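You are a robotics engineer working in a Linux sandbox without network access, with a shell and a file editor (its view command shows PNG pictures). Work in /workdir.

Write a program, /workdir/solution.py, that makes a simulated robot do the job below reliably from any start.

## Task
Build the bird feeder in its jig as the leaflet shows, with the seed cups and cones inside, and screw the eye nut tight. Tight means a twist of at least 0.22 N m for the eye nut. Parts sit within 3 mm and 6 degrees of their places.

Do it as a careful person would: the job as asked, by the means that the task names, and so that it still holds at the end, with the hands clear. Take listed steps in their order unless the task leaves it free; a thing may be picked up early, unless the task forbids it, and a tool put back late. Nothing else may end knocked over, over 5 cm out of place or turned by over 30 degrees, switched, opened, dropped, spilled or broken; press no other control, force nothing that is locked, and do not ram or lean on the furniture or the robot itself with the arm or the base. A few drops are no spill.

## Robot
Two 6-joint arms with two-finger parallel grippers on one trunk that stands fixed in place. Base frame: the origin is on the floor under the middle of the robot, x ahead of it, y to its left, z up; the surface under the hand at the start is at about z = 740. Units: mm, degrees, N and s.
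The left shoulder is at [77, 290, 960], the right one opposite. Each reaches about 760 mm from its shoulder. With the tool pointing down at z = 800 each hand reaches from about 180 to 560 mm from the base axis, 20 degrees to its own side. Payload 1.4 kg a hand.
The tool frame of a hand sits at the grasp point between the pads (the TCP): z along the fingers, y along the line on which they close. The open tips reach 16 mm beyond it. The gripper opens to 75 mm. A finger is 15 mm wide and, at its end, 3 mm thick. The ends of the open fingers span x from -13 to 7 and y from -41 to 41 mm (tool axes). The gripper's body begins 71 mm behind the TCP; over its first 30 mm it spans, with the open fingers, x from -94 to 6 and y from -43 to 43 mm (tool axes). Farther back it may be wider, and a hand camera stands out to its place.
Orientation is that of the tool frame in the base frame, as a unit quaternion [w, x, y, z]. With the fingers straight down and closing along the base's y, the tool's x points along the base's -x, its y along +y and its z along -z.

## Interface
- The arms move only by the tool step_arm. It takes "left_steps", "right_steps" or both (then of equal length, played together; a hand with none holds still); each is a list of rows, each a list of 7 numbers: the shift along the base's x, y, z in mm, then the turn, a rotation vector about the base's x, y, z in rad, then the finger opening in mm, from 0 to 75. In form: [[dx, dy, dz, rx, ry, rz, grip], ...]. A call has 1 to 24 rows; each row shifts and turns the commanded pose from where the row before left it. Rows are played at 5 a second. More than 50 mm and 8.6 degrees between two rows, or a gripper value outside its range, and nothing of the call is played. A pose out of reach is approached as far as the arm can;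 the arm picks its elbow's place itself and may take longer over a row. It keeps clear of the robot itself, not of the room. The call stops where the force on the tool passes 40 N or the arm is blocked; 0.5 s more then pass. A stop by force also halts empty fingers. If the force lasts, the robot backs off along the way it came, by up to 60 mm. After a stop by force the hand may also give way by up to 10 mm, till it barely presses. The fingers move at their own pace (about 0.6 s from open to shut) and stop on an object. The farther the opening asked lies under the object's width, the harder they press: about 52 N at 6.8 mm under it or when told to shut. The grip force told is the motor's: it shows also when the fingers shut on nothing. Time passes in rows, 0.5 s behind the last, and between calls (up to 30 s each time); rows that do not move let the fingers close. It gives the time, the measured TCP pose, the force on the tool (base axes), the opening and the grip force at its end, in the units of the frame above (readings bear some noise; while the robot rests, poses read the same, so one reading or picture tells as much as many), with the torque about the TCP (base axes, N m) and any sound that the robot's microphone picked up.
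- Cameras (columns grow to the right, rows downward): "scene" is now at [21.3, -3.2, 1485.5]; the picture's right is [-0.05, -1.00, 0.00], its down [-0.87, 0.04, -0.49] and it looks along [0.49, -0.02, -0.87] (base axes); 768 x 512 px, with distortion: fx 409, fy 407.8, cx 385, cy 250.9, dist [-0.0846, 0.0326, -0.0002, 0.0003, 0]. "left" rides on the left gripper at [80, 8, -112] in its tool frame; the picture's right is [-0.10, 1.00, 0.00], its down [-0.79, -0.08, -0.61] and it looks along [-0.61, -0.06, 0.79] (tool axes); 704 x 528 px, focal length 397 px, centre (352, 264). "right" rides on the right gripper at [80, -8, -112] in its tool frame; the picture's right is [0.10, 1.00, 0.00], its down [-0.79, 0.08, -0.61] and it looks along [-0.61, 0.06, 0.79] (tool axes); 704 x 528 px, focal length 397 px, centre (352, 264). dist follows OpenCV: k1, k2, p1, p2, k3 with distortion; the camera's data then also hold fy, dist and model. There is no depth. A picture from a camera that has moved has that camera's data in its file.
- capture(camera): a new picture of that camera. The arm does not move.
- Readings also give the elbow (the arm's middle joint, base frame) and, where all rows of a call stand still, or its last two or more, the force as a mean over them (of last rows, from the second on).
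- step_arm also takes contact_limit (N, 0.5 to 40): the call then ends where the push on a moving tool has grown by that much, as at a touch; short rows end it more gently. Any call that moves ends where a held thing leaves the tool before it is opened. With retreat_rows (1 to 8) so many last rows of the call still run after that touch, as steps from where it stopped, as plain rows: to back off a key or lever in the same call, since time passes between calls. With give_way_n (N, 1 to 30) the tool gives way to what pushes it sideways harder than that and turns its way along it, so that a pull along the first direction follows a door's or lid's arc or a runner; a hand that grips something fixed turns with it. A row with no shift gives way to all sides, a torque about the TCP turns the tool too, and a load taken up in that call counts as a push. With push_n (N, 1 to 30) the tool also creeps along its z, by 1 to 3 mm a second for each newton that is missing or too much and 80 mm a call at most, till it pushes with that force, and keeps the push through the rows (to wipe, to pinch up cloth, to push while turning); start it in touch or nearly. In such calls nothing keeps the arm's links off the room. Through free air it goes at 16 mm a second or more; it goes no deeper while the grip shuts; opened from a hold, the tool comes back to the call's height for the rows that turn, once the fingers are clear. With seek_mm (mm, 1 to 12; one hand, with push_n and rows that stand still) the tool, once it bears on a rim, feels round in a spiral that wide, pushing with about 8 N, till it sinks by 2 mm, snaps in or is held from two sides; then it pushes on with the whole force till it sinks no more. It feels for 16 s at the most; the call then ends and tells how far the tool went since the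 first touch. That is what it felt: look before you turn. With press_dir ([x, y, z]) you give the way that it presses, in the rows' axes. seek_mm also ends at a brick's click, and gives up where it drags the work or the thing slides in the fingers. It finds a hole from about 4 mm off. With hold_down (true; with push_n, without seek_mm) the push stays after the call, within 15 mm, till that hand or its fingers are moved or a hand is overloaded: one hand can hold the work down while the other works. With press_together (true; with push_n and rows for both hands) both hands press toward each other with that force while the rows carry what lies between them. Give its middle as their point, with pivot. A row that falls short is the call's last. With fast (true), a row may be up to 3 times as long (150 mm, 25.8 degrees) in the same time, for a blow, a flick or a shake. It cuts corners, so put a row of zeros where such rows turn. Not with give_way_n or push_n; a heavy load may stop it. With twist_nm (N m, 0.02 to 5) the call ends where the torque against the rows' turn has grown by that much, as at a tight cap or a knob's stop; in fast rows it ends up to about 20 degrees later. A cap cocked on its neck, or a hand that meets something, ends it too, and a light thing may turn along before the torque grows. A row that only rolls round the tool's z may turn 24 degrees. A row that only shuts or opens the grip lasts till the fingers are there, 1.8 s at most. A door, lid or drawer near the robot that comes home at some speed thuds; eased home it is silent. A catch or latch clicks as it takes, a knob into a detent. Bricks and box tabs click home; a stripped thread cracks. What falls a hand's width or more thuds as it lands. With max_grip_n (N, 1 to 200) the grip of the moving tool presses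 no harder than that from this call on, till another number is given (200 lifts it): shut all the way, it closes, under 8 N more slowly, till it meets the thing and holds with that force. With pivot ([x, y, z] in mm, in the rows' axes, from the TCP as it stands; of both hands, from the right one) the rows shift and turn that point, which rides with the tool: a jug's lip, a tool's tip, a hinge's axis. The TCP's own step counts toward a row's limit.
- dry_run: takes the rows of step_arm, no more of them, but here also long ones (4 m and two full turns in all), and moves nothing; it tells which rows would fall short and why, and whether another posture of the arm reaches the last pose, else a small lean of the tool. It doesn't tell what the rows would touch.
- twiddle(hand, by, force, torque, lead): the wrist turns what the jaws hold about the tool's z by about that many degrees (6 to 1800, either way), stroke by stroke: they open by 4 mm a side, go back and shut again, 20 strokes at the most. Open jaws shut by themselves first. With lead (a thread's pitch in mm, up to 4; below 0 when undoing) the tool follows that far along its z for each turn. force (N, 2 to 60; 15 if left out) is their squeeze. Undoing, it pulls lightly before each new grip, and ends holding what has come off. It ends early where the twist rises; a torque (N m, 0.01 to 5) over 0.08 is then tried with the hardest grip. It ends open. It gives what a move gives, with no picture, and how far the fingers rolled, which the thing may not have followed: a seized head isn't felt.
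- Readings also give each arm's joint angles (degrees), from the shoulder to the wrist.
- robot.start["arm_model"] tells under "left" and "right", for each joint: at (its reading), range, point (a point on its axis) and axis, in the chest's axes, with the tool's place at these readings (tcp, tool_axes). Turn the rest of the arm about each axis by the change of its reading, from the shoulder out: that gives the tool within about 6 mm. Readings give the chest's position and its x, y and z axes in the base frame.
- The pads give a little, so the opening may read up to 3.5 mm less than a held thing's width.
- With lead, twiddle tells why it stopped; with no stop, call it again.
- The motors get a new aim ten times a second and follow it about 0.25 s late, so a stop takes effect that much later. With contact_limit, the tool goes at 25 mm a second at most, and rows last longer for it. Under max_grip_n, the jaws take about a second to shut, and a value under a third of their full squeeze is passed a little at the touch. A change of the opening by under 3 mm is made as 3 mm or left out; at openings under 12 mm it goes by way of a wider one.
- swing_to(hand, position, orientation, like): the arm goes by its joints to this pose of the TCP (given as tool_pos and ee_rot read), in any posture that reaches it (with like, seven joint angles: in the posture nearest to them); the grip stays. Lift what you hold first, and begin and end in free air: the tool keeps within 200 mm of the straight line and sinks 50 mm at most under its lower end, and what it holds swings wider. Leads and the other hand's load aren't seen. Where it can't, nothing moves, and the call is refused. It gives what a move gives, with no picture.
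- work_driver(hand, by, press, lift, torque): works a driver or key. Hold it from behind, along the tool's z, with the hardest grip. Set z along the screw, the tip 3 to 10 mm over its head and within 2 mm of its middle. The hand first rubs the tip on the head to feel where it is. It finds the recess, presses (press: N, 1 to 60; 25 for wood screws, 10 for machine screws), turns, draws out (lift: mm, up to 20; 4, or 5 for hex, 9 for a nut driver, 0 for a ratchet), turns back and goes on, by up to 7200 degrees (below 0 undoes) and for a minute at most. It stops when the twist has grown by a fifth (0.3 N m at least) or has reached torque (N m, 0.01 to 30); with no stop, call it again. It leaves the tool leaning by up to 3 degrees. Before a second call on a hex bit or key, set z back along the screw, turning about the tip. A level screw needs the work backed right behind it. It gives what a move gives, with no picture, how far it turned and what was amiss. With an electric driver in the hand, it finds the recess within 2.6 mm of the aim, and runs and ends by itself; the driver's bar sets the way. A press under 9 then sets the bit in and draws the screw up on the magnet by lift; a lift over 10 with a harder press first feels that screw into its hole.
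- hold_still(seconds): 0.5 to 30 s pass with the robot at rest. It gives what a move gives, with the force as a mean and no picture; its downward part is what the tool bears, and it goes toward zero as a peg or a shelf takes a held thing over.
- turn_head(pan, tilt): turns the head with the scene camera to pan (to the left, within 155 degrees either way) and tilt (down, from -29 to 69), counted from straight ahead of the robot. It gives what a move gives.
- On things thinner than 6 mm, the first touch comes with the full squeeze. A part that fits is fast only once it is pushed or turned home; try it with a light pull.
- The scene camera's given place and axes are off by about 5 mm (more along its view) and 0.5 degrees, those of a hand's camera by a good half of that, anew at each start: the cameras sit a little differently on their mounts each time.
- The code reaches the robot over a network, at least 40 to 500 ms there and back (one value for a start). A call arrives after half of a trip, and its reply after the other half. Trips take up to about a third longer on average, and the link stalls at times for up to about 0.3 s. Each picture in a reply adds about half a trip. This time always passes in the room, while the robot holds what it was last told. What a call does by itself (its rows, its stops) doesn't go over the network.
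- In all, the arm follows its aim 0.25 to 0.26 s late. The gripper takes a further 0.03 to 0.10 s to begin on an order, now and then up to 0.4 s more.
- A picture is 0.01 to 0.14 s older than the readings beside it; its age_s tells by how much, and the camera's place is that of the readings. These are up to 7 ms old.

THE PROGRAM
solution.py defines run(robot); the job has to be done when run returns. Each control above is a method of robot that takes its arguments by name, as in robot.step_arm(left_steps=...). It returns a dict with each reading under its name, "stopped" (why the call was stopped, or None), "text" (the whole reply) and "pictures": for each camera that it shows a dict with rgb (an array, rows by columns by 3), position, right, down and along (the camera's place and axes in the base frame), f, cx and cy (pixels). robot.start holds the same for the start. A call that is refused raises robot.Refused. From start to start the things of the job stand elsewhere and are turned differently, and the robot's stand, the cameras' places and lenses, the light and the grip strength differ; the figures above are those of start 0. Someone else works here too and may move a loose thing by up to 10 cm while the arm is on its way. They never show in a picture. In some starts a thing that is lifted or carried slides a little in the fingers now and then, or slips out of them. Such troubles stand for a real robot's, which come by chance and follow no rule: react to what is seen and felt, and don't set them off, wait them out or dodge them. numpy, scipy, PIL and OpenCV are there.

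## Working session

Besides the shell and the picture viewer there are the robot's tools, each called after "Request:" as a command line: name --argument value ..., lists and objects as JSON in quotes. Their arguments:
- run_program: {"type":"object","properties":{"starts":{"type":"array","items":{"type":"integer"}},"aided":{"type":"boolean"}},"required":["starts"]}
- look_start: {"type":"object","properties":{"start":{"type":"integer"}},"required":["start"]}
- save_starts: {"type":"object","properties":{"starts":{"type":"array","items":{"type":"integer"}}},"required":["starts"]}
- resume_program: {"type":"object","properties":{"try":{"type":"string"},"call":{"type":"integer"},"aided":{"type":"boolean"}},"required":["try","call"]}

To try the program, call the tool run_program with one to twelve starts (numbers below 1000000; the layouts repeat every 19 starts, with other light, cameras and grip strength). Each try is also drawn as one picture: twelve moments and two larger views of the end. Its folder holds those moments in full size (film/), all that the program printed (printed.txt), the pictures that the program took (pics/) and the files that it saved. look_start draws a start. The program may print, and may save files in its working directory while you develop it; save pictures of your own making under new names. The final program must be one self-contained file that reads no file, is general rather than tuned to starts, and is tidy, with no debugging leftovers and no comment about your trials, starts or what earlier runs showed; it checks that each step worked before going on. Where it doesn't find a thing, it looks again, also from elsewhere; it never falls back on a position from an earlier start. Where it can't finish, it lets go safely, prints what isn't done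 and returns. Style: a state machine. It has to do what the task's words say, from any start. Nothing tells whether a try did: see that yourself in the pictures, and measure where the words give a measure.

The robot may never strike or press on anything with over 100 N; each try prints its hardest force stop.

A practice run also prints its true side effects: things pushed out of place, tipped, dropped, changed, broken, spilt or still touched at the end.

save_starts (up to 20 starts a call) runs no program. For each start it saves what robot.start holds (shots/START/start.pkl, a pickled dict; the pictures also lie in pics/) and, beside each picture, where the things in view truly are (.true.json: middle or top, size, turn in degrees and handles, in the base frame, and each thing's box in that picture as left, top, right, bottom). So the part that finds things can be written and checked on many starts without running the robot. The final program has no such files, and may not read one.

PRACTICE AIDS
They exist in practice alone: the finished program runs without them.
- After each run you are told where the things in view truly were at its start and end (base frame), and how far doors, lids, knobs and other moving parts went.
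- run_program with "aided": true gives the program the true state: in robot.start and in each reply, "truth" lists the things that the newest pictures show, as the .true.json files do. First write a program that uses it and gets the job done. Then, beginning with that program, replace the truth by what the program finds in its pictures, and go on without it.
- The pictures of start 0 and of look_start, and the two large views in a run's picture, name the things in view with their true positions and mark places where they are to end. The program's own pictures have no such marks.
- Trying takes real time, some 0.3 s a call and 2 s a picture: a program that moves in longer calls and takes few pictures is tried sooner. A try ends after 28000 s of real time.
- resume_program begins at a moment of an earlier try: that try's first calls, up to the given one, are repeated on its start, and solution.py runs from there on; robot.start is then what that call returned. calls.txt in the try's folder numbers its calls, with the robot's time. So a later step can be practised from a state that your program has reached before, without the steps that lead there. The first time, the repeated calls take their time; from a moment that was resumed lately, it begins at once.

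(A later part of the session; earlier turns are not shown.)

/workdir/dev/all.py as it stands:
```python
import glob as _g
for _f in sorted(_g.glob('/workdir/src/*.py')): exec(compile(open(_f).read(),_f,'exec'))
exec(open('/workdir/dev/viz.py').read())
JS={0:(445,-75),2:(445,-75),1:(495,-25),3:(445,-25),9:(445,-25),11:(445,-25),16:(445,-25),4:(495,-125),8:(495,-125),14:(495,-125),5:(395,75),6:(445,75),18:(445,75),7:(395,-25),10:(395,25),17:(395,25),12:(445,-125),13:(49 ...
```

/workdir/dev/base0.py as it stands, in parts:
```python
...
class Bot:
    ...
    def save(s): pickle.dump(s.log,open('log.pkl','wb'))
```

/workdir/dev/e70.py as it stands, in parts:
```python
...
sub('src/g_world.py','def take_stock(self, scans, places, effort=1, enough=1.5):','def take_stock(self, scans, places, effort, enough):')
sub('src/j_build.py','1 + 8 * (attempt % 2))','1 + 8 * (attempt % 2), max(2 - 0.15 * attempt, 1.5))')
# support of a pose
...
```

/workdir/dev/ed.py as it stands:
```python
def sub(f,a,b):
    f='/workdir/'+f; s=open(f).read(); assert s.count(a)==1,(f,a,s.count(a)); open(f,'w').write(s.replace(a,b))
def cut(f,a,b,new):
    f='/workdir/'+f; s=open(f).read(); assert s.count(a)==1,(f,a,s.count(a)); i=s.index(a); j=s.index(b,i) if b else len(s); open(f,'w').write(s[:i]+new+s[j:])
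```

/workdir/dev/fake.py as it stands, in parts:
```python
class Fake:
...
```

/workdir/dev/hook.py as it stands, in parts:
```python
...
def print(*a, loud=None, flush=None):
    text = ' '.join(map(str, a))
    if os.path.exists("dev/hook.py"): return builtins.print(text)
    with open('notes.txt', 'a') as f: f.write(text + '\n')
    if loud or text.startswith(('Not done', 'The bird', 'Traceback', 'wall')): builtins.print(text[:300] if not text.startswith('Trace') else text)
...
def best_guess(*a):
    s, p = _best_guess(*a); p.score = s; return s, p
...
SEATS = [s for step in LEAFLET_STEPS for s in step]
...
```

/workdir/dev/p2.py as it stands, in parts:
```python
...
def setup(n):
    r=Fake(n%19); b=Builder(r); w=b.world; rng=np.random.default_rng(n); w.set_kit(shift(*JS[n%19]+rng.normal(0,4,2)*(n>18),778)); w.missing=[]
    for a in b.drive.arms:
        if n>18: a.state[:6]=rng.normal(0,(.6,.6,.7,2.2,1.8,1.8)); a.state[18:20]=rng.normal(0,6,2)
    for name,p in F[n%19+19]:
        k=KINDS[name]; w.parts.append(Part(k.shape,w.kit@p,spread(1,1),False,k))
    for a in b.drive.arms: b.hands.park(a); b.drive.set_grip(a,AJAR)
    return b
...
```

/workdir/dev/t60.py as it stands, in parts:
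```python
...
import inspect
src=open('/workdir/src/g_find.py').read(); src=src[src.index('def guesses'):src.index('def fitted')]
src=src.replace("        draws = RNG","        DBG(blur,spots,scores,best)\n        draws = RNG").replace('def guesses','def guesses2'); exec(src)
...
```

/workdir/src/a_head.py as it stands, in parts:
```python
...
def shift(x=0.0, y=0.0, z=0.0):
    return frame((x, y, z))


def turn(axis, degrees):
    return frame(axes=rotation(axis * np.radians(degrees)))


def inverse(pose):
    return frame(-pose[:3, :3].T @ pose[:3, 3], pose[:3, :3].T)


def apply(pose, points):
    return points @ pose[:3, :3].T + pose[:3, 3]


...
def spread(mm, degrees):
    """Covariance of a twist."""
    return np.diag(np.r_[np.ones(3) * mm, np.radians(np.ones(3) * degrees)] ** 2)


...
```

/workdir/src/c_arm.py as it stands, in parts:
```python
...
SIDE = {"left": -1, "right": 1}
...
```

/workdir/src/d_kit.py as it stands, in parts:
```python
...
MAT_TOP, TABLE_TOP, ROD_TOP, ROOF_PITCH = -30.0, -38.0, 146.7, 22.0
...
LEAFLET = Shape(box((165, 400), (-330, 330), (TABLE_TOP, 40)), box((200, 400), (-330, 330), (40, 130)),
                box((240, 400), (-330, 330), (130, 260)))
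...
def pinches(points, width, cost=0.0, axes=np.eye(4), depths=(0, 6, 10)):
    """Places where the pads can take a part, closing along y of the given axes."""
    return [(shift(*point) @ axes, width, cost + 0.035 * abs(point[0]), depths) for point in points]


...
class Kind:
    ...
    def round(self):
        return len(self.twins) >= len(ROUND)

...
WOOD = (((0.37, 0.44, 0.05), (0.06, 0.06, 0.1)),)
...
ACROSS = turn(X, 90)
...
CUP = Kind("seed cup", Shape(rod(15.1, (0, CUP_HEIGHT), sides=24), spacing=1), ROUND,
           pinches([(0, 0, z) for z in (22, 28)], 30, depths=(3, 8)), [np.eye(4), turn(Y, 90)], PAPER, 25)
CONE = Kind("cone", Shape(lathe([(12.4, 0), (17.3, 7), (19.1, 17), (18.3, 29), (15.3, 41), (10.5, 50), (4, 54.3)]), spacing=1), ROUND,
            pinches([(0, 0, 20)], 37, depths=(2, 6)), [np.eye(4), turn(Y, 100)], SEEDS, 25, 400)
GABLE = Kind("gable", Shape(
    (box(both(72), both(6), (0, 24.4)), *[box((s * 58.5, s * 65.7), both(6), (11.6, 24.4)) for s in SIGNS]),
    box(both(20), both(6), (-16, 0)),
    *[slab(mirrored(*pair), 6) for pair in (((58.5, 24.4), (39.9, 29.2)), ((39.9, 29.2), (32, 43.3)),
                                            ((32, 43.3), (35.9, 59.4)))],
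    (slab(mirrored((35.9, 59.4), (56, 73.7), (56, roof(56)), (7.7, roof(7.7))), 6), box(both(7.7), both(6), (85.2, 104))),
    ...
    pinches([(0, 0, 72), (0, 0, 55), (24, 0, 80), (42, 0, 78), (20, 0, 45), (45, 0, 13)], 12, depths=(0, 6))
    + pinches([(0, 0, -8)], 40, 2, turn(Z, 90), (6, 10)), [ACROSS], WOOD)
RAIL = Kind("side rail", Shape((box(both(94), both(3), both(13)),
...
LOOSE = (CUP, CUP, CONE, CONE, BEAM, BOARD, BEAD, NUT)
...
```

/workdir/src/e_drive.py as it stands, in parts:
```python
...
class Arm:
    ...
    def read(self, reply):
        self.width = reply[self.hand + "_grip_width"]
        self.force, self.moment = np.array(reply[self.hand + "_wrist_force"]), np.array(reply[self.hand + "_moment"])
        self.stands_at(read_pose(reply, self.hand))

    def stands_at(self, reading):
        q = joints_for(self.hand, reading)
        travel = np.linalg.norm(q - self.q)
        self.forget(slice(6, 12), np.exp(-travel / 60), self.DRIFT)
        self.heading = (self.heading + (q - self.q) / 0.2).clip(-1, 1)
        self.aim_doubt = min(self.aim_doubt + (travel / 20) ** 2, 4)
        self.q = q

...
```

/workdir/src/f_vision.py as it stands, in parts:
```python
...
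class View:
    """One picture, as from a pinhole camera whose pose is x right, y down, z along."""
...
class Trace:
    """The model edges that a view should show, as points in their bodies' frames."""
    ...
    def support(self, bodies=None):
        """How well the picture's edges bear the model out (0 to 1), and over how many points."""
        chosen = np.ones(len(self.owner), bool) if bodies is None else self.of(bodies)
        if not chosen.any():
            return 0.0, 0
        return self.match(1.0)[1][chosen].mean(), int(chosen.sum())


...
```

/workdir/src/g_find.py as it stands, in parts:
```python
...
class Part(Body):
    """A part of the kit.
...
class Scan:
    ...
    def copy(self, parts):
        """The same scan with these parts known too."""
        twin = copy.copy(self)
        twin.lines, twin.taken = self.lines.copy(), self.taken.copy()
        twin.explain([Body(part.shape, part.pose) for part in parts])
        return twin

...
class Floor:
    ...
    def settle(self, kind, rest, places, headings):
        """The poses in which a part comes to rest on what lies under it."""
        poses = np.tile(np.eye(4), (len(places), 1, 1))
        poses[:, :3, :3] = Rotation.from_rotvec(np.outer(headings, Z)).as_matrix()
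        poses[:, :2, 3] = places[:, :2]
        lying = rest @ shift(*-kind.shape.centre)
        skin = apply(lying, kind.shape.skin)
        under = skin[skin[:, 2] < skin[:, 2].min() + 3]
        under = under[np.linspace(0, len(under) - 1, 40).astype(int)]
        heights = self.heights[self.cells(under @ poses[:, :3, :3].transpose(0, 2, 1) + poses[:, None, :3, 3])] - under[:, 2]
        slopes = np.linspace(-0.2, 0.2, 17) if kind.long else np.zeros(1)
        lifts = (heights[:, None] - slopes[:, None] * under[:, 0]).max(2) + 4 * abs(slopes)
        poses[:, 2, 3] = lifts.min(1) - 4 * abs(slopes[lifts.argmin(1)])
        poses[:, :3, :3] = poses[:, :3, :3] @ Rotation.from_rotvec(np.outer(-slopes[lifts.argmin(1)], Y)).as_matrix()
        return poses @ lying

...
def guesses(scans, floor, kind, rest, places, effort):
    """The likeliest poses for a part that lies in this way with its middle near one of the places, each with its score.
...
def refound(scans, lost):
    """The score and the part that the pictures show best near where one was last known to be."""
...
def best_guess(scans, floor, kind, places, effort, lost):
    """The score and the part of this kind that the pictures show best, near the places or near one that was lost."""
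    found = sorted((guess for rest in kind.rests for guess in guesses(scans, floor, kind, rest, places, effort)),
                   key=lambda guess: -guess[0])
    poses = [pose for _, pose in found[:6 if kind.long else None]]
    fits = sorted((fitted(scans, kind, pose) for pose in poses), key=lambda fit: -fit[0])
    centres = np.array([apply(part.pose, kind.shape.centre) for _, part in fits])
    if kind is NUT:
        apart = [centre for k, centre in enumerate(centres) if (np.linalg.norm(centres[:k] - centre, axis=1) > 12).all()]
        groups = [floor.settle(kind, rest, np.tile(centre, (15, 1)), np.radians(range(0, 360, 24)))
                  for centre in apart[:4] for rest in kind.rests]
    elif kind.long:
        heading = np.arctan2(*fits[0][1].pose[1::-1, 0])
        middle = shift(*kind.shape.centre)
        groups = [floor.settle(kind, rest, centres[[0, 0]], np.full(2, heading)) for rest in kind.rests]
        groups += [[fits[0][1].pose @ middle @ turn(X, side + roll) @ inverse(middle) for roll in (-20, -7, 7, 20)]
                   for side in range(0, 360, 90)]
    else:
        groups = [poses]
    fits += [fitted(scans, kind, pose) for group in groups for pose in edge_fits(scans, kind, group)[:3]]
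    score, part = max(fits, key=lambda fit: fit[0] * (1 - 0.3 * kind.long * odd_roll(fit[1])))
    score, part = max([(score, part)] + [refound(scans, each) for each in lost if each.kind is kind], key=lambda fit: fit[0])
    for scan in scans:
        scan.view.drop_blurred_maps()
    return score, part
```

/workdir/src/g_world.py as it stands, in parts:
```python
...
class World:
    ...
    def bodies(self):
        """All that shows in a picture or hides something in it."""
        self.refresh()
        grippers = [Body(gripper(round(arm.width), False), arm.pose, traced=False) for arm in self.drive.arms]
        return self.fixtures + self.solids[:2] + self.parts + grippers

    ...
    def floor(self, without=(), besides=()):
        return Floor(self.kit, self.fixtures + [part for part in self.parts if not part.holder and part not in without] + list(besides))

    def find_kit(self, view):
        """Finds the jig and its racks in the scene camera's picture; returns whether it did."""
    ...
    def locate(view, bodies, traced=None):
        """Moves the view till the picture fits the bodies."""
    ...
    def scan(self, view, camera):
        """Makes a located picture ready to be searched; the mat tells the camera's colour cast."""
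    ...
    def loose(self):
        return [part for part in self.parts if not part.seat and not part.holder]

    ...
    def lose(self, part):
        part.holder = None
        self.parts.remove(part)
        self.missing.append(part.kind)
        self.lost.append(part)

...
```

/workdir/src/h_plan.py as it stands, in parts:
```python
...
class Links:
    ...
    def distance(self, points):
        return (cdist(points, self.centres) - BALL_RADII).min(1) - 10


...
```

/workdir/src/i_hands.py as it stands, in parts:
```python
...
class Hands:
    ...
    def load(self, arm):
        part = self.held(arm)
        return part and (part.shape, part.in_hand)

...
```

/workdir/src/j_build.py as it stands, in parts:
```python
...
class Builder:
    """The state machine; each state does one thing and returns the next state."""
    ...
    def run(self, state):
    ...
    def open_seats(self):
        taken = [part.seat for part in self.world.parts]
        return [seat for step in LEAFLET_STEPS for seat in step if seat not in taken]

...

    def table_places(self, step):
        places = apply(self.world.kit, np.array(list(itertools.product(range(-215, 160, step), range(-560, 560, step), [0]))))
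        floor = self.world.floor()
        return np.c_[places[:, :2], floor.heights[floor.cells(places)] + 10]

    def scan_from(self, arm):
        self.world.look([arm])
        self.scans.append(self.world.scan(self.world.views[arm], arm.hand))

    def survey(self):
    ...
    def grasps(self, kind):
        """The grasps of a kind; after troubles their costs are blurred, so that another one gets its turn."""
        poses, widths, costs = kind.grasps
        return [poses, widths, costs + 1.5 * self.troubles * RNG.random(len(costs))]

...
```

View /tmp/m.png

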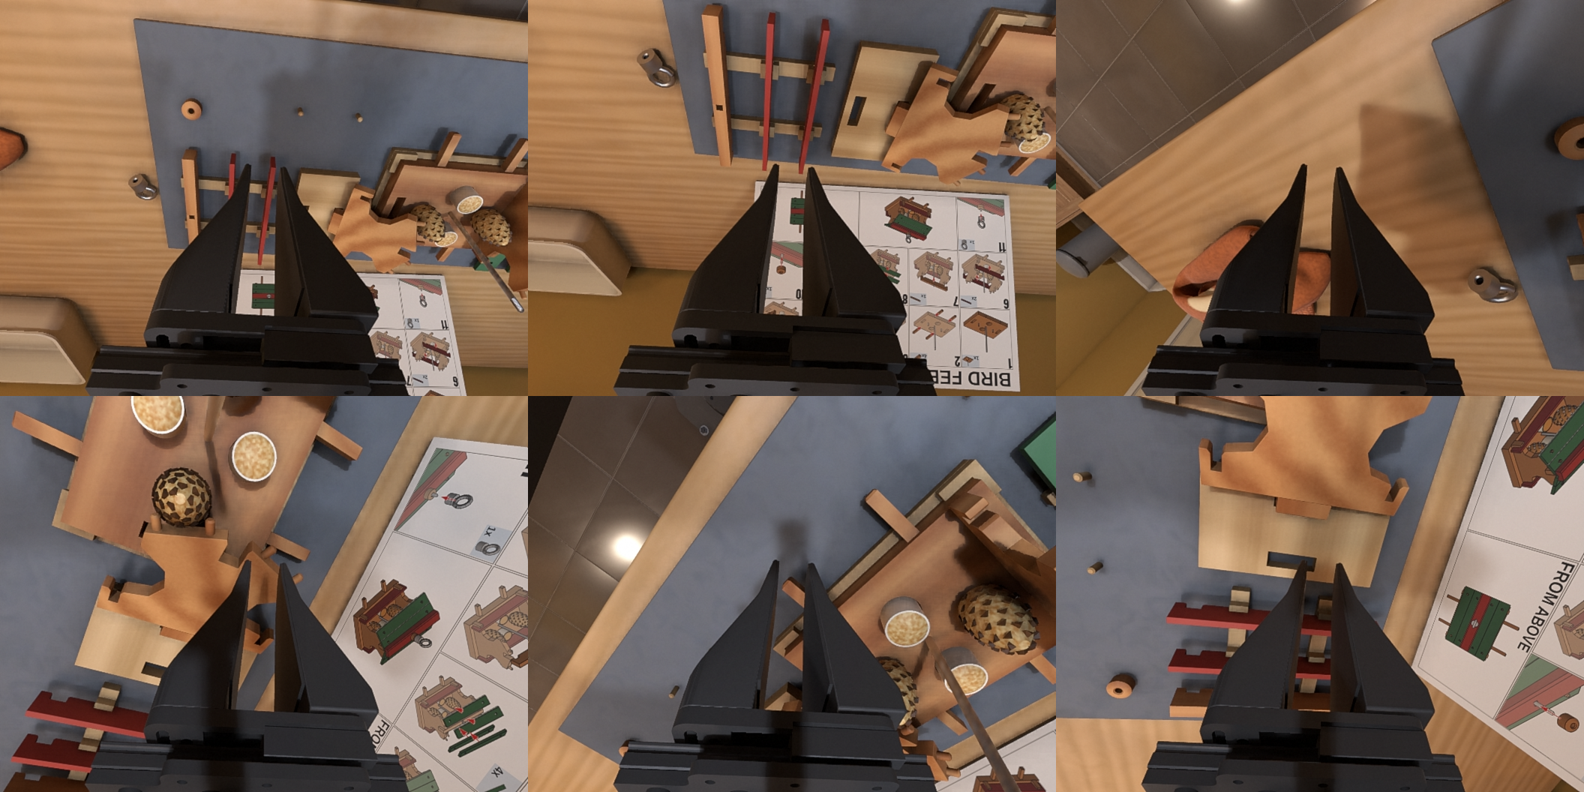

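View /workdir/runs/030_start196/pics/278_scene.png

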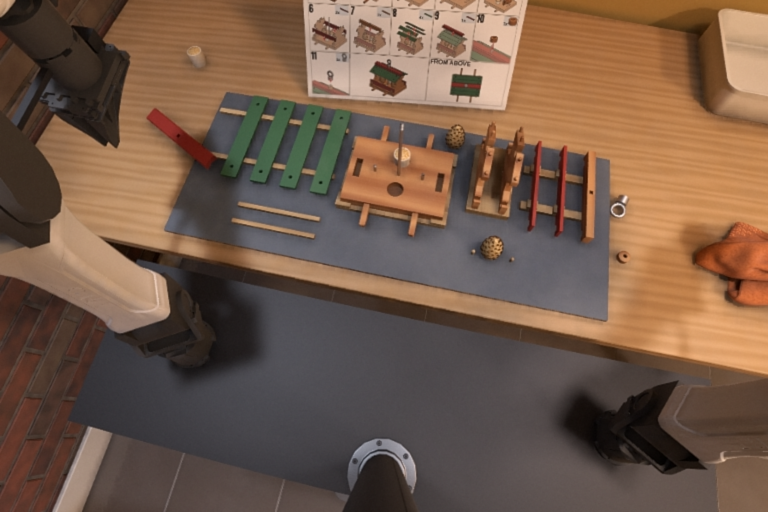

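```bash
cd /workdir && cat /tmp/t85.py | head -70; cat dev/ed.py; sed -n 1,99p src/g_world.py; grep -n "class Spot" -A70 src/h_plan.py
```

```text
import sys
__name__='x'; exec(open('/workdir/dev/p2.py').read())
def jump(n,k):
    b=setup(n); w=b.world
    for s in SEATS[:k]:
        p=next(p for p in w.parts if p.kind is s.kind and not p.seat); p.seat,p.pose,p.traced=s,w.kit@s.pose,p.kind is not CONE
    return b
for n,k,off in eval(sys.argv[1]):
    b=jump(n,k); t=time.time()
    if off is not None:
        for a in b.drive.arms: a.state[3]=off[0]; a.state[18]=off[1]
    print('=====',n,JS[n%19],[(a.state[:6].round(1),a.state[18:20].round(),a.highest[3].round()) for a in b.drive.arms],flush=True)
    Builder.MOST_ROUNDS=6
    b.run(b.choose); print('open',len(b.open_seats()),'cpu %.0f'%(time.time()-t),flush=True)
def sub(f,a,b):
    f='/workdir/'+f; s=open(f).read(); assert s.count(a)==1,(f,a,s.count(a)); open(f,'w').write(s.replace(a,b))
def cut(f,a,b,new):
    f='/workdir/'+f; s=open(f).read(); assert s.count(a)==1,(f,a,s.count(a)); i=s.index(a); j=s.index(b,i) if b else len(s); open(f,'w').write(s[:i]+new+s[j:])


# ---------------------------------------------------------------- what is known of the table

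def in_picture(camera, points, hiders):
    """Which of the points a hand's camera at this pose would show."""
    local = apply(inverse(camera), points)
    return in_sight(camera[:3, 3], points, hiders) & (abs(local[:, :2]) < local[:, 2:] * (0.85, 0.63)).all(1)


class World:
    """The jig, the parts and the robot's surroundings, kept up to date by looking."""

    def __init__(self, robot, drive):
        self.robot, self.drive = robot, drive
        self.stand = Body(robot_stand(), np.eye(4), traced=False)
        self.kit, self.fixtures, self.solids, self.parts, self.margin = None, [], [self.stand], [], 3.0
        self.missing, self.lost, self.tints, self.views, self.support = list(LOOSE), [], {}, {}, 0.0

    def set_kit(self, kit):
        self.kit = kit
        self.fixtures = [Body(BASE, kit), Body(JIG_AND_RACKS, kit)]
        self.solids = [Body(MAT, kit), self.stand, Body(TABLE, kit, traced=False), Body(LEAFLET, kit, traced=False)]
        self.parts = [Part(kind.shape, kit @ pose, spread(0.5, 0.3), kind=kind, travel=travel) for kind, pose, travel in RACKED]

    def capture(self, camera):
        return View(self.robot.capture(camera=camera)["pictures"][camera])

    def refresh(self):
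        """Brings up to date what goes with the arms."""
        self.stand.pose = shift(*np.mean([apply(arm.base, arm_base(arm.hand)) - arm_base(arm.hand) for arm in self.drive.arms], 0))
        for part in self.parts:
            if part.holder:
                part.pose = part.holder.pose @ part.in_hand

    def bodies(self):
        """All that shows in a picture or hides something in it."""
        self.refresh()
        grippers = [Body(gripper(round(arm.width), False), arm.pose, traced=False) for arm in self.drive.arms]
        return self.fixtures + self.solids[:2] + self.parts + grippers

    def padded_stand(self):
        """The robot's stand with a margin, which at its front leaves out the parts that lie close to it."""
        stand = self.stand
        gaps = [stand.shape.distance(apply(inverse(stand.pose) @ part.pose, part.shape.corners)).min() for part in self.parts]
        return Body(robot_stand(14, int(np.clip(min(gaps, default=np.inf) - 6, 0, 14))), stand.pose)

    def room(self, arm=None, without=(), coming=(), pad=15):
        """What the arm must keep clear of; with no arm named, all but the arms. Parts that lie about get a margin."""
        self.refresh()
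        other = arm and self.drive.other(arm)
        parts = [part for part in self.parts if part not in without and part.holder in (None, other)]
        solids = [self.padded_stand() if solid is self.stand else solid for solid in self.solids]
        extra = [apply(part.pose, part.shape.skin + self.margin * RNG.permutation(np.resize(SPHERE, part.shape.skin.shape)))
                 for part in parts if part in self.strays()]
        if other:
            extra += [points for pose in (other.pose, *coming) for points in arm_skin(other, pose, other.width, pad)]
            solids.append(Body(Links(other.balls_at(other.q)), np.eye(4)))
        return Room(self.fixtures + parts, solids, extra)

    def floor(self, without=(), besides=()):
        return Floor(self.kit, self.fixtures + [part for part in self.parts if not part.holder and part not in without] + list(besides))

    def find_kit(self, view):
        """Finds the jig and its racks in the scene camera's picture; returns whether it did."""
        height = TABLE_HEIGHT - TABLE_TOP
        self.set_kit(shift(450, 0, height))
        trace = Trace(view, self.fixtures + self.solids[:1] + self.parts, pitch=8)
        points = apply(inverse(self.kit), trace.points[::len(trace.points) // 300 + 1])
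        bins = trace.bins()[::len(trace.points) // 300 + 1]
        places = np.array(list(itertools.product(range(280, 640, 7), range(-260, 260, 7), [height])), np.float32)
        guesses = []
        for yaw in range(-15, 16, 3):
            scores = np.concatenate([view.edge_scores(some[:, None] + apply(turn(Z, yaw), points), bins, 2)
                                     for some in np.array_split(places, 20)])
            guesses.append((scores.max(), shift(*places[scores.argmax()]) @ turn(Z, yaw)))
        self.set_kit(max(guesses, key=lambda guess: guess[0])[1])
        view.cov = spread(8, 1.5)
        bodies = self.fixtures + self.solids[:1] + self.parts
        support, _ = self.locate(view, bodies).support()
        kit = view.told @ inverse(view.pose) @ self.kit
        sight = kit[:3, 3] - view.told[:3, 3]
        yaw = np.degrees(np.arctan2(kit[1, 0], kit[0, 0]))
        kit = shift(*view.told[:3, 3] + sight * (height - view.told[2, 3]) / sight[2]) @ turn(Z, yaw)
        view.pose = kit @ inverse(self.kit) @ view.pose
        self.set_kit(kit)
        return support > 0.2

    @staticmethod
    def locate(view, bodies, traced=None):
        """Moves the view till the picture fits the bodies."""
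        priors, trace = {view: view.pose}, Trace(view, bodies, traced)
        view.pose = nudged(view.pose, -search([trace], bodies, view.pose[:3, 3], view.cov))
        adjust([Trace(view, bodies, traced)], [view], priors=priors)
        trace = Trace(view, bodies, traced)
        adjust([trace], [view], (1.4, 1, 0.8), priors=priors)
        return trace

    def scan(self, view, camera):
207:class Spot:
208-    """A place where a part is taken or put, in one of some poses. It leaves against the way, and is free after the travel.
209-
210-    The holds are worked out only as they are asked for. A grasp that is the only one may graze what is near.
211-    """
212-
213-    def __init__(self, room, kind, grasps, poses, way=-Z, travel=0.0, gaps=(9, 6, 4), stops=(0,), costs=0.0):
214-        self.room, self.kind, self.grasps, self.way, self.travel, self.gaps = room, kind, grasps, np.array(way), travel, gaps
215-        self.poses = np.array([moved(pose, -self.way * stop) @ twin for stop in stops for pose in poses for twin in kind.twins])
216-        self.stops = np.repeat(stops, len(poses) * len(kind.twins))
217-        self.costs = (np.repeat(np.tile(np.ones(len(poses)) * costs, len(stops)), len(kind.twins))
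218-                      + (self.stops > 0) + 0.2 * self.stops + 10 * (self.stops / max(travel, 9)).clip(0, 1) ** 4)
219-        self.need = 0.5 if len(grasps[0]) > 1 else -0.7
220-        self.bounds, self.holds = {}, {}
221-
222-    def bound(self, arm):
223-        """For each grasp and pose that is still in doubt, the least that its hold can cost."""
224-        if arm not in self.bounds:
225-            tools = self.poses[None] @ self.grasps[0][:, None]
226-            lean = np.degrees(np.arccos(-tools[..., 2, 2].clip(-1, 1)))
227-            ground = self.room.ground(apply(self.poses[0], self.kind.shape.corners))
228-            above = (tools[..., 2, :3] @ HAND_HULL.T).min(-1) + tools[..., 2, 3] - ground
229-            inside = arm.joints(tools)
230-            tools[..., :3, 3] += np.outer(np.minimum(self.stops - self.travel, 0) - 6, self.way)
231-            outside = arm.joints(tools)
232-            cost = (stretch(np.minimum(arm.slack(inside), arm.slack(outside))) + straightness(outside)
233-                    + (lean / 45) ** 2 + cramp(above) / 2 + self.costs + arm.handicap)
234-            self.bounds[arm] = np.where((above > self.need) & (lean < 110), cost, np.inf)
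235-        return self.bounds[arm]
236-
237-    def lowest(self, arm):
238-        """For each grasp, the least that it can cost here."""
239-        costs = self.bound(arm).min(1)
240-        for (owner, index), hold in self.holds.items():
241-            if owner is arm:
242-                costs[index] = min(costs[index], hold.cost)
243-        return costs
244-
245-    def least(self, arm, index):
246-        """The least cost for this grasp, and its hold if that is settled."""
247-        bound, hold = self.bound(arm)[index].min(), self.holds.get((arm, index))
248-        return (hold.cost, hold) if hold and hold.cost <= bound + 0.5 + 0.2 * hold.cost else (bound, None)
249-
250-    def check(self, arm, index):
251-        """Works out the cheapest hold of this grasp that is still in doubt."""
252-        bounds = self.bound(arm)[index]
253-        choice = bounds.argmin()
254-        hold = self.try_hold(arm, self.grasps[0][index], self.grasps[1][index], choice)
255-        if hold:
256-            hold.cost += bounds[choice]
257-            self.holds[arm, index] = min(hold, self.holds.get((arm, index), hold), key=lambda each: each.cost)
258-        bounds[choice] = np.inf
259-
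260-    def ranked(self, arm, limit=20.0):
261-        """The arm's holds here with their whole costs, the cheapest first."""
262-        own = self.grasps[2]
263-        queue = sorted((cost, index) for index, cost in enumerate(own + self.lowest(arm)) if cost < limit)
264-        while queue:
265-            _, index = heapq.heappop(queue)
266-            cost, hold = self.least(arm, index)
267-            if hold:
268-                yield own[index] + cost, hold
269-            elif cost < limit:
270-                self.check(arm, index)
271-                heapq.heappush(queue, (own[index] + cost, index))
272-
273-    def cheapest(self, arm):
274-        return list(itertools.islice(self.ranked(arm), 40))
275-
276-    def try_hold(self, arm, grasp, width, choice):
277-        part, room = self.poses[choice], self.room
```

```bash
cd /workdir && cat dev/fake.py | head -120; cat dev/p2.py; cat dev/mk.sh; cat runs/030_start190/pics/389_left.json; ls runs/030_start190
```

```text
class Fake:
    class Refused(Exception): pass
    def __init__(s,n):
        s.start=pickle.load(open('/workdir/shots/%d/start.pkl'%n,'rb')); s.T={h:read_pose(s.start,h) for h in HANDS}; s.w={h:75. for h in HANDS}; s.t=0; s.n=0; s.min_width={h:0 for h in HANDS}
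    def reply(s):
        r={'stopped':None,'text':'','time_s':s.t}
        for h in HANDS:
            r[h+'_tool_pos']=s.T[h][:3,3].copy(); r[h+'_ee_rot']=np.roll(Rotation.from_matrix(s.T[h][:3,:3]).as_quat(),1); r[h+'_grip_width']=s.w[h]; r[h+'_wrist_force']=[0,0,0]; r[h+'_moment']=[0,0,0]
        return r
    def step_arm(s,left_steps=(),right_steps=(),**k):
        s.n+=1
        for h,rows in zip(HANDS,(left_steps,right_steps)):
            assert len(rows)<=24
            for r in rows:
                r=np.array(r); assert np.linalg.norm(r[:3])<=50 and np.degrees(np.linalg.norm(r[3:6]))<=8.6,r
                s.T[h]=nudged(s.T[h],r[:6]); s.w[h]=max(r[6],s.min_width[h]); s.t+=.2
                if slack(joints_for(h,s.T[h]))<-1: print('   FAKE: out of reach',joints_for(h,s.T[h]))
        s.t+=.6
        return s.reply()
    def turn_head(s,**k): return s.reply()
def fake_world(n):
    r=Fake(n); d=Drive(r); w=World(r,d); w.set_kit(shift(*JS[n%19],778)); return r,d,w,Hands(d,w)
def slack(q):
    spare = np.minimum(q - LOWEST, HIGHEST - q)
    spare[..., 3::2] = np.minimum(spare[..., 3::2], spare[..., 3::2] * abs(np.sin(np.radians(q[..., 4:5]))))
    return spare.min(-1)
# offline check of the whole logic with perfect eyes: python3 dev/p2.py "[0,1]"
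exec(open('/workdir/dev/all.py').read()); exec(open('/workdir/dev/fake.py').read()); exec(open('/workdir/dev/hook.py').read())
F={**pickle.load(open('dev/found_a.pkl','rb')),**pickle.load(open('dev/found_b.pkl','rb'))}
def flook(self,arms,part=None,hoped=()):
    self.refresh()
    if part: part.cov=spread(.1,.1)
    return True
World.sort_out=lambda *a:True
World.look=flook; Fitting.tell=lambda *a:None
_note=note
def note(*a):
    if a[0] not in ('shut','nut','turned','tighten'): _note(*a)
_grasp=Hands.grasp
def fgrasp(self,part,hold):
    self.drive.robot.min_width[hold.arm.hand]=hold.width-1
    ok=_grasp(self,part,hold)
    if ok: part.grip(hold.arm,nudged(np.eye(4),RNG.normal(0,(1.3,.2,.9,.003,.02,.003)))@part.in_hand)
    return ok
Hands.grasp=fgrasp
_let=Hands.let_go
def flet(self,part,hold):
    self.drive.robot.min_width[hold.arm.hand]=0; return _let(self,part,hold)
Hands.let_go=flet
_seated=Fitting.seated; _rd=Screwing.run_down; EMPTY=-1
Screwing.run_down=lambda s:(_rd(s),setattr(s.nut,"pose",s.nut.pose@shift(z=-4)),s.height()>NUT_HOME+1)[2]; _ti=Screwing.tighten
def ftighten(s):
    s.n=getattr(s,'n',0)+1; out=_ti(s); return [0.3] if s.n<4 else [0.5]
Screwing.tighten=ftighten
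def fseated(self):
    self.part.pose=min((self.world.kit@self.seat.pose@t for t in self.part.kind.twins),key=lambda p:gap(p,self.part.pose)[1]); return _seated(self)
Fitting.seated=fseated; World.shows=lambda *a:True
Builder.survey=lambda self:self.choose
def setup(n):
    r=Fake(n%19); b=Builder(r); w=b.world; rng=np.random.default_rng(n); w.set_kit(shift(*JS[n%19]+rng.normal(0,4,2)*(n>18),778)); w.missing=[]
    for a in b.drive.arms:
        if n>18: a.state[:6]=rng.normal(0,(.6,.6,.7,2.2,1.8,1.8)); a.state[18:20]=rng.normal(0,6,2)
    for name,p in F[n%19+19]:
        k=KINDS[name]; w.parts.append(Part(k.shape,w.kit@p,spread(1,1),False,k))
    for a in b.drive.arms: b.hands.park(a); b.drive.set_grip(a,AJAR)
    return b
if __name__=='__main__':
  for n in eval(sys.argv[1]):
    t=time.time(); b=setup(n); print('=====',n,JS[n%19],flush=True); b.run(b.choose); print('open',len(b.open_seats()),'calls',b.robot.n,'sim %.0f'%b.robot.t,'cpu %.0f'%(time.time()-t),flush=True)
#!/bin/bash
cd /workdir; cat "$@" > solution.py; python3 -c "
import runpy; g=runpy.run_path('solution.py'); assert 'run' in g; print('ok')"; python3 -m pyflakes solution.py 2>/dev/null | grep -i undefined; true
{"position": [197.0, 212.2, 1090.6], "right": [0.0346, 0.9977, -0.0594], "down": [0.7938, 0.0087, 0.6081], "along": [0.6072, -0.0682, -0.7916], "f": 396.8, "cx": 352.0, "cy": 264.0, "age_s": 0.047}calls.txt
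film
film.png
pics
printed.txt
solution.py
```

```bash
cd /workdir && python3 - <<'E'
exec(open('dev/ed.py').read())
sub('src/d_kit.py','''    + pinches([(0, 0, -8)], 40, 2, turn(Z, 90), (6, 10)), [ACROSS], WOOD)''','''    + pinches([(0, 0, -8)], 40, 2, turn(Z, 90), (8, 11, 13.5))
    + pinches([(48, 0, 14.5)], 29, 1.5, ACROSS, (8, 11, 13.5)) + pinches([(63, 0, 12.5)], 25, 1.5, ACROSS, (8, 11, 13.5)), [ACROSS], WOOD)''')
cut('src/j_build.py','    def table_places(self, step):','        floor = self.world.floor()','''    def table_places(self, step):
        """Where a part is looked for: round the mat and round where one was lost; after troubles, farther afield."""
        kit, beyond = self.world.kit, 120 * (self.troubles >= 3)
        grid = np.array(list(itertools.product(range(-215, 340, step), range(-740, 740, step), [0])))
        near = (grid[:, 0] < 160 + beyond) & (abs(grid[:, 1]) < 560 + beyond)
        for part in self.world.lost:
            near |= np.linalg.norm((grid - apply(inverse(kit) @ part.pose, part.shape.centre))[:, :2], axis=1) < 125
        places = apply(kit, grid[near & (LEAFLET.distance(grid) > 4)])
''')
E
cat > /tmp/t90.py <<'E'
import sys
__name__='x'; exec(open('/workdir/dev/p2.py').read())
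def jump(n,k):
    b=setup(n); w=b.world
    for s in SEATS[:k]:
        p=next(p for p in w.parts if p.kind is s.kind and not p.seat); p.seat,p.pose,p.traced=s,w.kit@s.pose,p.kind is not CONE
    return b
print(len(GABLE.grasps[0]), np.unique(GABLE.grasps[1],return_counts=True))
def only(b,k):
    o=b.open_seats
    b.open_seats=lambda:[s for s in o() if s is SEATS[k]]
    b.reach_nut=b.finish
for n,mode in eval(sys.argv[1]):
    t=time.time()
    if mode=='cup':
        b=jump(n,5); w=b.world; p=next(p for p in w.loose() if p.kind is CUP); p.pose=w.kit@shift(224,506,TABLE_TOP); only(b,5)
    else:
        b=jump(n,9); w=b.world; p=next(p for p in w.loose() if p.kind is GABLE); p.traced=False; p.travel=0; only(b,9)
        if mode=='tilt': p.pose=w.kit@shift(42,-102,4)@turn(Z,5)@turn(X,-90+10)@shift(0,0,-44)
        else: p.pose=w.kit@shift(-110,-200 if mode=='flat' else 0,MAT_TOP+6)@shift(0,-110,0)@turn(Z,n*47)@turn(X,-90)@shift(0,0,-44)
    print('=====',n,mode,JS[n%19],flush=True)
    Builder.MOST_ROUNDS=8
    b.run(b.choose); print('open',len(b.open_seats()),'cpu %.0f'%(time.time()-t),flush=True)
E
cat > /tmp/t91.py <<'E'
import sys,json,time
from PIL import Image
exec(open('/workdir/dev/all.py').read()); exec(open('/workdir/dev/fake.py').read()); exec(open('/workdir/dev/hook.py').read())
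def pic(n,name):
    f='/workdir/runs/030_start%d/pics/%s'%(n,name); d=json.load(open(f+'.json')); d['rgb']=np.array(Image.open(f+'.png').convert('RGB')); return View(d)
def go(n,k,first,names,kind,lostpose):
    r=Fake(n%19); b=Builder(r); w=b.world; print(w.find_kit(pic(n,first)),w.kit[:3,3])
    for kk in LOOSE: w.parts.append(Part(kk.shape,w.kit@shift(0,900,0),spread(1,1),False,kk))
    w.missing=[]
    for s in SEATS[:k]:
        p=next(p for p in w.parts if p.kind is s.kind and not p.seat); p.seat,p.pose,p.traced=s,w.kit@s.pose,p.kind is not CONE
    p=next(p for p in w.loose() if p.kind is kind); p.pose=w.kit@lostpose; w.lose(p)
    w.parts=[p for p in w.parts if p.seat or p.traced]
    for a in b.drive.arms: a.stands_at(shift(200,SIDE[a.hand]*-600,1400))
    w.bodies=lambda:w.fixtures+w.solids[:1]+w.parts
    scans=[]
    for nm in names:
        v=pic(n,nm); v.cov=spread(10,3); 
        for _ in range(2): tr=w.locate(v,w.bodies())
        print(nm,tr.support())
        if tr.support()[0]>.4: scans.append(w.scan(v,nm.split('_')[1]))
    for tb in (1,3):
        b.troubles=tb; t=time.time(); pl=b.table_places(5)
        sc,part=best_guess([s.copy(w.loose()) for s in scans],w.floor(),kind,pl,1,w.lost)
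        P=inverse(w.kit)@part.pose; print(len(pl),sc,apply(P,kind.shape.centre).round(),P[:3,:3].round(2).tolist(),time.time()-t)
    im=scans[-1].view.rgb.copy(); px=Trace(scans[-1].view,[part],[part],1).pixels.round().astype(int); im[px[:,1],px[:,0]]=(0,255,0); Image.fromarray(im).save('/tmp/f%d.png'%n)
if sys.argv[1]=='196': go(196,5,'278_scene',['278_scene']+sys.argv[2:],CUP,shift(135,470,TABLE_TOP))
else: go(190,9,'387_scene',['387_scene','389_left','391_left','393_right','395_right'],GABLE,shift(40,-150,40))
E
export OMP_NUM_THREADS=1 OPENBLAS_NUM_THREADS=1; ls runs/030_start196/pics/2[4-9]*.png | tr '\n' ' '
(timeout 100 python3 -u /tmp/t90.py "[(19,'tilt'),(25,'cup'),(23,'flat')]" > /tmp/a.txt 2>&1 &  timeout 100 python3 -u /tmp/t91.py 190 > /tmp/b.txt 2>&1; timeout 60 python3 -u /tmp/t91.py 196 280_left 282_left > /tmp/c.txt 2>&1; wait); cut -c1-220 /tmp/a.txt; cat /tmp/b.txt /tmp/c.txt
```

```text
runs/030_start196/pics/242_scene.png runs/030_start196/pics/244_left.png runs/030_start196/pics/246_left.png runs/030_start196/pics/248_right.png runs/030_start196/pics/250_right.png runs/030_start196/pics/252_right.png runs/030_start196/pics/254_left.png runs/030_start196/pics/257_left.png runs/030_start196/pics/259_left.png runs/030_start196/pics/261_left.png runs/030_start196/pics/264_right.png runs/030_start196/pics/266_left.png runs/030_start196/pics/268_left.png runs/030_start196/pics/270_right.png runs/030_start196/pics/273_right.png runs/030_start196/pics/278_scene.png runs/030_start196/pics/280_left.png runs/030_start196/pics/282_left.png runs/030_start196/pics/284_right.png runs/030_start196/pics/286_right.png runs/030_start196/pics/288_right.png runs/030_start196/pics/290_left.png runs/030_start196/pics/293_right.png runs/030_start196/pics/295_left.png runs/030_start196/pics/297_left.png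 runs/030_start196/pics/299_left.png 650 (array([12, 25, 29, 40]), array([345, 131, 111,  63]))
   FAKE: out of reach [24.58  8.54 83.94 86.1  89.65 23.72]
===== 19 tilt (445, -75)
Trouble: no way was found to take the gable.
Trouble: no way was found to take the gable.
Trouble: no gable is in sight.
Trouble: no gable is in sight.
Trouble: no gable is in sight.
Trouble: no gable is in sight.
Trouble: no gable is in sight.
Trouble: no gable is in sight.
Trouble: the gable gets no nearer to its seat.
Not done: put in the gable; tighten the eye nut.
open 1 cpu 11
===== 25 cup (445, 75)
   == take seed cup [224 506 -38] for 5 call 4 cost 6.5 left g [ 6.7  0.  32.5] z [ 0.7  0.4 -0.6] [ 0.7  0.4 -0.6] stop 0 sl 27 ov 0 0 0  1s
   -- fit seed cup [222 506  -4] for 5 call 11 cost 4.6 left g [-4.5 -2.9 31.9] z [ 0.7  0.4 -0.6] [ 0.7  0.2 -0.6] stop 0 sl 41 ov 0 0 0  0s
Put in: seed cup.
   -- finish seed cup [-32   0 -15] for 5 call 22 cost 4.6 left g [-4.5 -2.9 31.9] z [ 0.7  0.4 -0.6] [ 0.7  0.2 -0.6] stop 0 sl 41 ov 0 0 0  0s
Not done: tighten the eye nut.
open 0 cpu 3
===== 23 flat (495, -125)
   == take ridge beam [  41 -358   -8] for 9 call 4 cost 7.4 right g [-3.9  0.  12.2] z [ 0.3 -0.  -0.9] [ 0.   0.3 -0.9] stop 0 sl 40 ov 0 0 0 BLOCKER 7s
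   -- set_down ridge beam [  41 -358   27] for 9 call 11 cost 5.3 right g [-4.6 -0.1 10.9] z [ 0.3 -0.  -0.9] [-0.   0.3 -0.9] stop 0 sl 58 ov 0 0 0 BLOCKER 1s
Trouble: the eye nut is in the way and can't be moved.
Trouble: the eye nut is in the way and can't be moved.
Trouble: the eye nut is in the way and can't be moved.
Trouble: the eye nut is in the way and can't be moved.
Trouble: the eye nut is in the way and can't be moved.
Trouble: the eye nut is in the way and can't be moved.
Trouble: the gable gets no nearer to its seat.
Not done: put in the gable; tighten the eye nut.
open 1 cpu 46
True [443.85 -72.45 778.  ]
387_scene (np.float64(0.7593404100153757), 1347)
389_left (np.float64(0.6869341203572111), 1713)
391_left (np.float64(0.8001615534755245), 1331)
393_right (np.float64(0.6101145301478522), 1328)
395_right (np.float64(0.7034612791675254), 1008)
16740 0.014439922176275445 [-177. -618.  -18.] [[-0.23, 0.77, -0.59], [0.97, 0.19, -0.13], [0.01, -0.61, -0.8]] 1.3231637477874756
23770 1.283224459631642 [ 297. -681.  -16.] [[-0.03, -0.54, -0.84], [1.0, -0.02, -0.03], [0.0, -0.84, 0.54]] 1.3250524997711182
True [450.44  82.45 778.  ]
278_scene (np.float64(0.7521534825834492), 1633)
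280_left (np.float64(0.696981896756976), 1656)
282_left (np.float64(0.810791541050569), 1222)
17603 4.624232493422277 [225. 507. -19.] [[0.84, 0.54, -0.05], [-0.54, 0.84, -0.05], [0.01, 0.07, 1.0]] 0.9077045917510986
23770 4.746897031247876 [225. 507. -19.] [[0.76, 0.65, -0.05], [-0.65, 0.76, -0.05], [0.01, 0.07, 1.0]] 0.6277313232421875
```

```bash
cd /workdir && python3 - <<'E'
exec(open('dev/ed.py').read())
cut('src/g_find.py','''        slopes = np.linspace(-0.2, 0.2, 17) if kind.long else np.zeros(1)''','''        return poses @ lying''','''        slopes = np.c_[np.linspace(-0.2, 0.2, 17), np.zeros(17)] if kind.long else np.zeros((1, 2))
        if kind is GABLE:
            slopes = np.array(list(itertools.product(np.linspace(-0.21, 0.21, 7), np.linspace(-0.42, 0.42, 13))))
        lifts = (np.float32(heights)[:, None] - np.float32(slopes @ under[:, :2].T)).max(2)
        best = (lifts + 4 * np.linalg.norm(slopes, axis=1)).argmin(1)
        poses[:, 2, 3] = lifts[np.arange(len(best)), best]
        poses[:, :3, :3] = poses[:, :3, :3] @ Rotation.from_rotvec(slopes[best] @ np.array([-Y, X])).as_matrix()
''')
sub('src/g_find.py','''    found = sorted((guess for rest in kind.rests for guess in guesses(scans, floor, kind, rest, places, effort)),
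                   key=lambda guess: -guess[0])
''','''    lost = [each for each in lost if each.kind is kind]
    areas = [places] + [places[np.linalg.norm((places - apply(each.pose, kind.shape.centre))[:, :2], axis=1) < 85] for each in lost]
    found = sorted((guess for area in areas if len(area) for rest in kind.rests
                    for guess in guesses(scans, floor, kind, rest, area, effort)), key=lambda guess: -guess[0])
''')
sub('src/g_find.py','''[refound(scans, each) for each in lost if each.kind is kind]''','''[refound(scans, each) for each in lost]''')
sub('src/d_kit.py','''pinches([(63, 0, 12.5)], 25, 1.5, ACROSS, (8, 11, 13.5)), [ACROSS], WOOD)''','''pinches([(63, 0, 12.5)], 25, 1.5, ACROSS, (8, 11, 13.5)), [ACROSS], WOOD)''')
E
sed -i 's/print(len(pl),sc,/pickle.dump(P,open("\/tmp\/P%d_%d.pkl"%(n,tb),"wb")); print(len(pl),sc,/; s/for tb in (1,3)/for tb in (3,1,1,1)/' /tmp/t91.py
export OMP_NUM_THREADS=1 OPENBLAS_NUM_THREADS=1; timeout 100 python3 -u /tmp/t91.py 190; sed -n 150,206p src/h_plan.py; sed -n 276,412p src/h_plan.py
```

```text
True [443.85 -72.45 778.  ]
387_scene (np.float64(0.7593404100153757), 1347)
389_left (np.float64(0.6869341203572111), 1713)
391_left (np.float64(0.8001615534755245), 1331)
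393_right (np.float64(0.6101145301478522), 1328)
395_right (np.float64(0.7034612791675254), 1008)
23770 2.8107974340609596 [  41. -103.   16.] [[-1.0, 0.04, 0.02], [-0.0, -0.45, 0.89], [0.05, 0.89, 0.45]] 2.676629066467285
16740 2.813219050832857 [  41. -103.   16.] [[-1.0, 0.04, 0.02], [-0.0, -0.45, 0.89], [0.05, 0.89, 0.45]] 2.7460691928863525
16740 2.844096642293626 [  41. -103.   16.] [[-1.0, 0.04, 0.02], [-0.0, -0.45, 0.89], [0.05, 0.89, 0.45]] 2.8227336406707764
16740 2.8335075262587806 [  41. -103.   16.] [[-1.0, 0.04, 0.02], [-0.01, -0.45, 0.89], [0.05, 0.89, 0.45]] 2.6138625144958496
    return poses[arm.slack(arm.joints(poses)) > 4]


def stretch(room):
    """The cost of a posture that has so many degrees left to the nearest joint limit."""
    return np.where(room >= -1, 2 * np.exp(-room.clip(-2) / 8) + 3 * np.exp(-room.clip(-2) / 2), np.inf)


def straightness(q):
    """The cost of a posture with the elbow nearly straight."""
    return 3 * np.exp((35 - q[..., 2].clip(0)) / 15)


def cramp(room):
    """The cost of a hold that leaves the hand so many mm of room."""
    return 6 * np.exp(-np.maximum(room, -1) / 2.5)


# ---------------------------------------------------------------- ways to hold a part

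@dataclass(eq=False)
class Hold:
    """A way to hold a part at one place, with the ends of the straight ways to it for the empty and the loaded hand."""
    arm: Arm
    grasp: np.ndarray
    width: float
    part: np.ndarray
    opening: float
    empty_out: np.ndarray = None
    loaded_out: np.ndarray = None
    corner: np.ndarray = None
    stop: float = 0.0
    cost: float = 0.0

    @property
    def pose(self):
        return self.part @ self.grasp

    def outside(self, pose, loaded):
        """The end of the way out when the tool truly holds at this pose."""
        return nudged(pose, twist_between(self.pose, self.loaded_out if loaded else self.empty_out))

    def passes(self):
        """Poses on the ways to this hold for the empty and the loaded hand; the last one is at the corner."""
        return [nudged(a, twist_between(a, b) * share) for a, b in ((self.pose, self.empty_out), (self.corner, self.loaded_out))
                for share in (2 / 3, 1 / 3, 0)]

    def nearness(self, shape, body):
        """How near the hand, or the part of this shape in it, comes to the body on the ways to this hold."""
        points, hand = apply(body.pose, body.shape.skin), (gripper(round(self.opening)), np.eye(4))
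        load = (shape, inverse(self.grasp))
        return min(solid.distance(apply(inverse(nudged(a, twist_between(a, b) * share) @ place), points)).min()
                   for a, b, solids in ((self.pose, self.empty_out, [hand]), (self.pose, self.corner, [hand, load]),
                                        (self.corner, self.loaded_out, [hand, load]))
                   for share in np.linspace(0, 1, 5) for solid, place in solids)


    def try_hold(self, arm, grasp, width, choice):
        part, room = self.poses[choice], self.room
        pose, travel = part @ grasp, max(self.travel - self.stops[choice], 0) + 4
        if room.clearance(arm, pose, width + 2 * self.gaps[-1]) < self.need:
            return None
        least = min(room.clearance(arm, moved(pose, -self.way * step), width)
                    for step in np.linspace(0, travel, int(travel / 12) + 2))
        if least < self.need:
            return None
        back, home = -pose[:3, 2], unit((arm_base(arm.hand) - pose[:3, 3]) * (1, 1, 0))
        corner = moved(pose, -self.way * travel)
        loaded = room.way_out(arm, corner, (Z - self.way, Z, Z + home, Z + back, back, *(Z + 2 * s * X for s in SIGNS)),
                              width, (self.kind.shape, inverse(grasp)), self.need - 0.3)
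        if loaded is None:
            return None
        beside = room.and_part(self.kind.shape, part)
        for rank, spare in enumerate(self.gaps):
            opening = min(width + 2 * spare, 75)
            empty = beside.way_out(arm, pose, (back, back + Z, Z, -self.way), opening, None, self.need)
            if empty is not None:
                tight = min(least, room.clearance(arm, pose, opening))
                cost = 0.7 * rank + cramp(tight)
                return Hold(arm, grasp, width, part, opening, empty, loaded, corner, self.stops[choice], cost)
        return None


class InHand(Spot):
    """The spot of a part that is held already: it has that one hold."""

    def __init__(self, part, arms):
        grasp, width = inverse(part.in_hand), part.width + 1
        super().__init__(None, part.kind, [grasp[None], np.array([width]), np.zeros(1)], [part.pose])
        self.bounds = {arm: np.full((1, 1), np.inf) for arm in arms}
        self.holds = {(part.holder, 0): Hold(part.holder, grasp, width, part.pose, width)}


@dataclass
class Leg:
    """A part's next stretch of way: its cost with all that follows, the hold at its start and the hold at its end.

    The last hold is the one with which the part will reach its goal; a taker is the other hand's hold in a hand-over.
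    """
    cost: float
    first: Hold
    second: Hold
    last: Hold
    taker: Hold = None


def best_transfer(arms, source, target, limit=30.0):
    """The cheapest leg that takes a part from one spot to another in one hand, or None."""
    own = source.grasps[2]
    queue = sorted((cost, k, index) for k, arm in enumerate(arms)
                   for index, cost in enumerate(own + source.lowest(arm) + target.lowest(arm)) if cost < limit)
    best, patience = None, 0.2
    while queue and queue[0][0] + patience < limit:
        _, k, index = heapq.heappop(queue)
        (first, taken), (second, put) = source.least(arms[k], index), target.least(arms[k], index)
        cost = own[index] + first + second
        if cost < limit and taken and put:
            best, limit = Leg(cost, taken, put, put), cost
        elif cost < limit:
            if not queue or cost <= queue[0][0] + 0.2:
                (source if put else target).check(arms[k], index)
                patience += 0.03 * bool(best)
            heapq.heappush(queue, (cost, k, index))
    return best


def best_relay(arms, source, room, places, target=None):
    """The cheapest leg to one of the places (cost, pose) on the mat, from where the part can go on to the target."""
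    kind, options = source.kind, []
    for spot, arm in itertools.product(filter(None, (source, target)), arms):
        spot.cheapest(arm)
    for cost, pose in places:
        inward = Spot(room, kind, source.grasps, [pose], stops=(0, 3, 7, 14, 24, 36) if isinstance(source, InHand) else (0,), costs=cost)
        outward = Spot(room, kind, target.grasps if target else kind.grasps, [pose])
        legs = [(source, inward), (outward, target or outward)]
        options.append((sum(min((a.grasps[2] + a.lowest(arm) + b.lowest(arm)).min() for arm in arms) for a, b in legs), legs))
    for bound, legs in sorted(options, key=lambda option: option[0])[:14]:
        first = bound < 50 and best_transfer(arms, *legs[0])
        onward = first and target and best_transfer(arms, *legs[1])
        if onward:
            return Leg(first.cost + onward.cost, first.first, first.second, onward.last)
        if first and not target:
            return first
    return None


MEETINGS = np.array([frame(place, axes) for place in itertools.product((270, 330, 390), (-150, -50, 50, 150), (900, 970, 1040))
                     for axes in Rotation.random(500, random_state=2).as_matrix()])


def hands_apart(a, b, margin):
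    """Whether two open hands keep clear of each other in these holds on one part, and as either backs out."""
    between, skin = inverse(a.grasp) @ b.grasp, gripper(round(b.opening)).skin
    return all(gripper(round(a.opening)).distance(apply(shift(z=first) @ between @ shift(z=-second), skin[::stride])).min()
               > margin + (first + second) / 5
               for first, second, stride in ((0, 0, 9), (0, 0, 1), (25, 0, 2), (55, 0, 2), (0, 25, 2), (0, 55, 2)))


def meet(room, kind, giver, taker):
    """Finds a place in the air where both arms can hold the part so, and completes the holds; returns its cost."""
    pair = (giver, taker)
    costs = sum(stretch(hold.arm.slack(hold.arm.joints(MEETINGS @ hold.grasp)) - 8) for hold in pair) + (MEETINGS[:, 2, 3] - 900) / 300
    for k in np.argsort(costs)[:30] if costs.min() < np.inf else ():
        for hold in pair:
            hold.part = MEETINGS[k]
            hold.loaded_out, hold.empty_out = hold.pose, hold.pose @ shift(z=-60)
        links = [Room([], (), arm_skin(hold.arm, hold.pose, hold.opening)[:1]) for hold in pair[::-1]]
        if all(min(room.clearance(hold.arm, pose, hold.opening, (kind.shape, inverse(hold.grasp))),
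                   other.clearance(hold.arm, pose, hold.opening)) >= FREE
               for hold, other in zip(pair, links) for pose in (hold.pose, hold.empty_out)):
            return costs[k]
    return np.inf


def best_handover(arms, source, room, target):
    """The cheapest leg on which one hand passes the part in the air to the other, which can bring it to the target."""
    kind, best = source.kind, None
    for giving, taking in (arms, arms[::-1]):
        firsts = source.cheapest(giving)
        lasts = target.cheapest(taking) if firsts else []
        twins = kind.twins[::len(kind.twins) // 8 or 1]
        pairs = sorted(((a + b, first, last, twin) for a, first in firsts for b, last in lasts for twin in twins),
                       key=lambda pair: pair[0])
        tries = 0
        for cost, first, last, twin in pairs:
            if best and cost > best.cost - 1 or tries > 12:
                break
            giver = Hold(giving, first.grasp, first.width, None, first.width + 14)
            taker = Hold(taking, twin @ last.grasp, last.width, None, last.width + 18)
            if hands_apart(giver, taker, 5 if isinstance(source, InHand) else 7):
                cost, tries = cost + meet(room, kind, giver, taker), tries + 1
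                if cost < (best.cost if best else np.inf):
                    best = Leg(cost, first, giver, last, taker)
    return best
```

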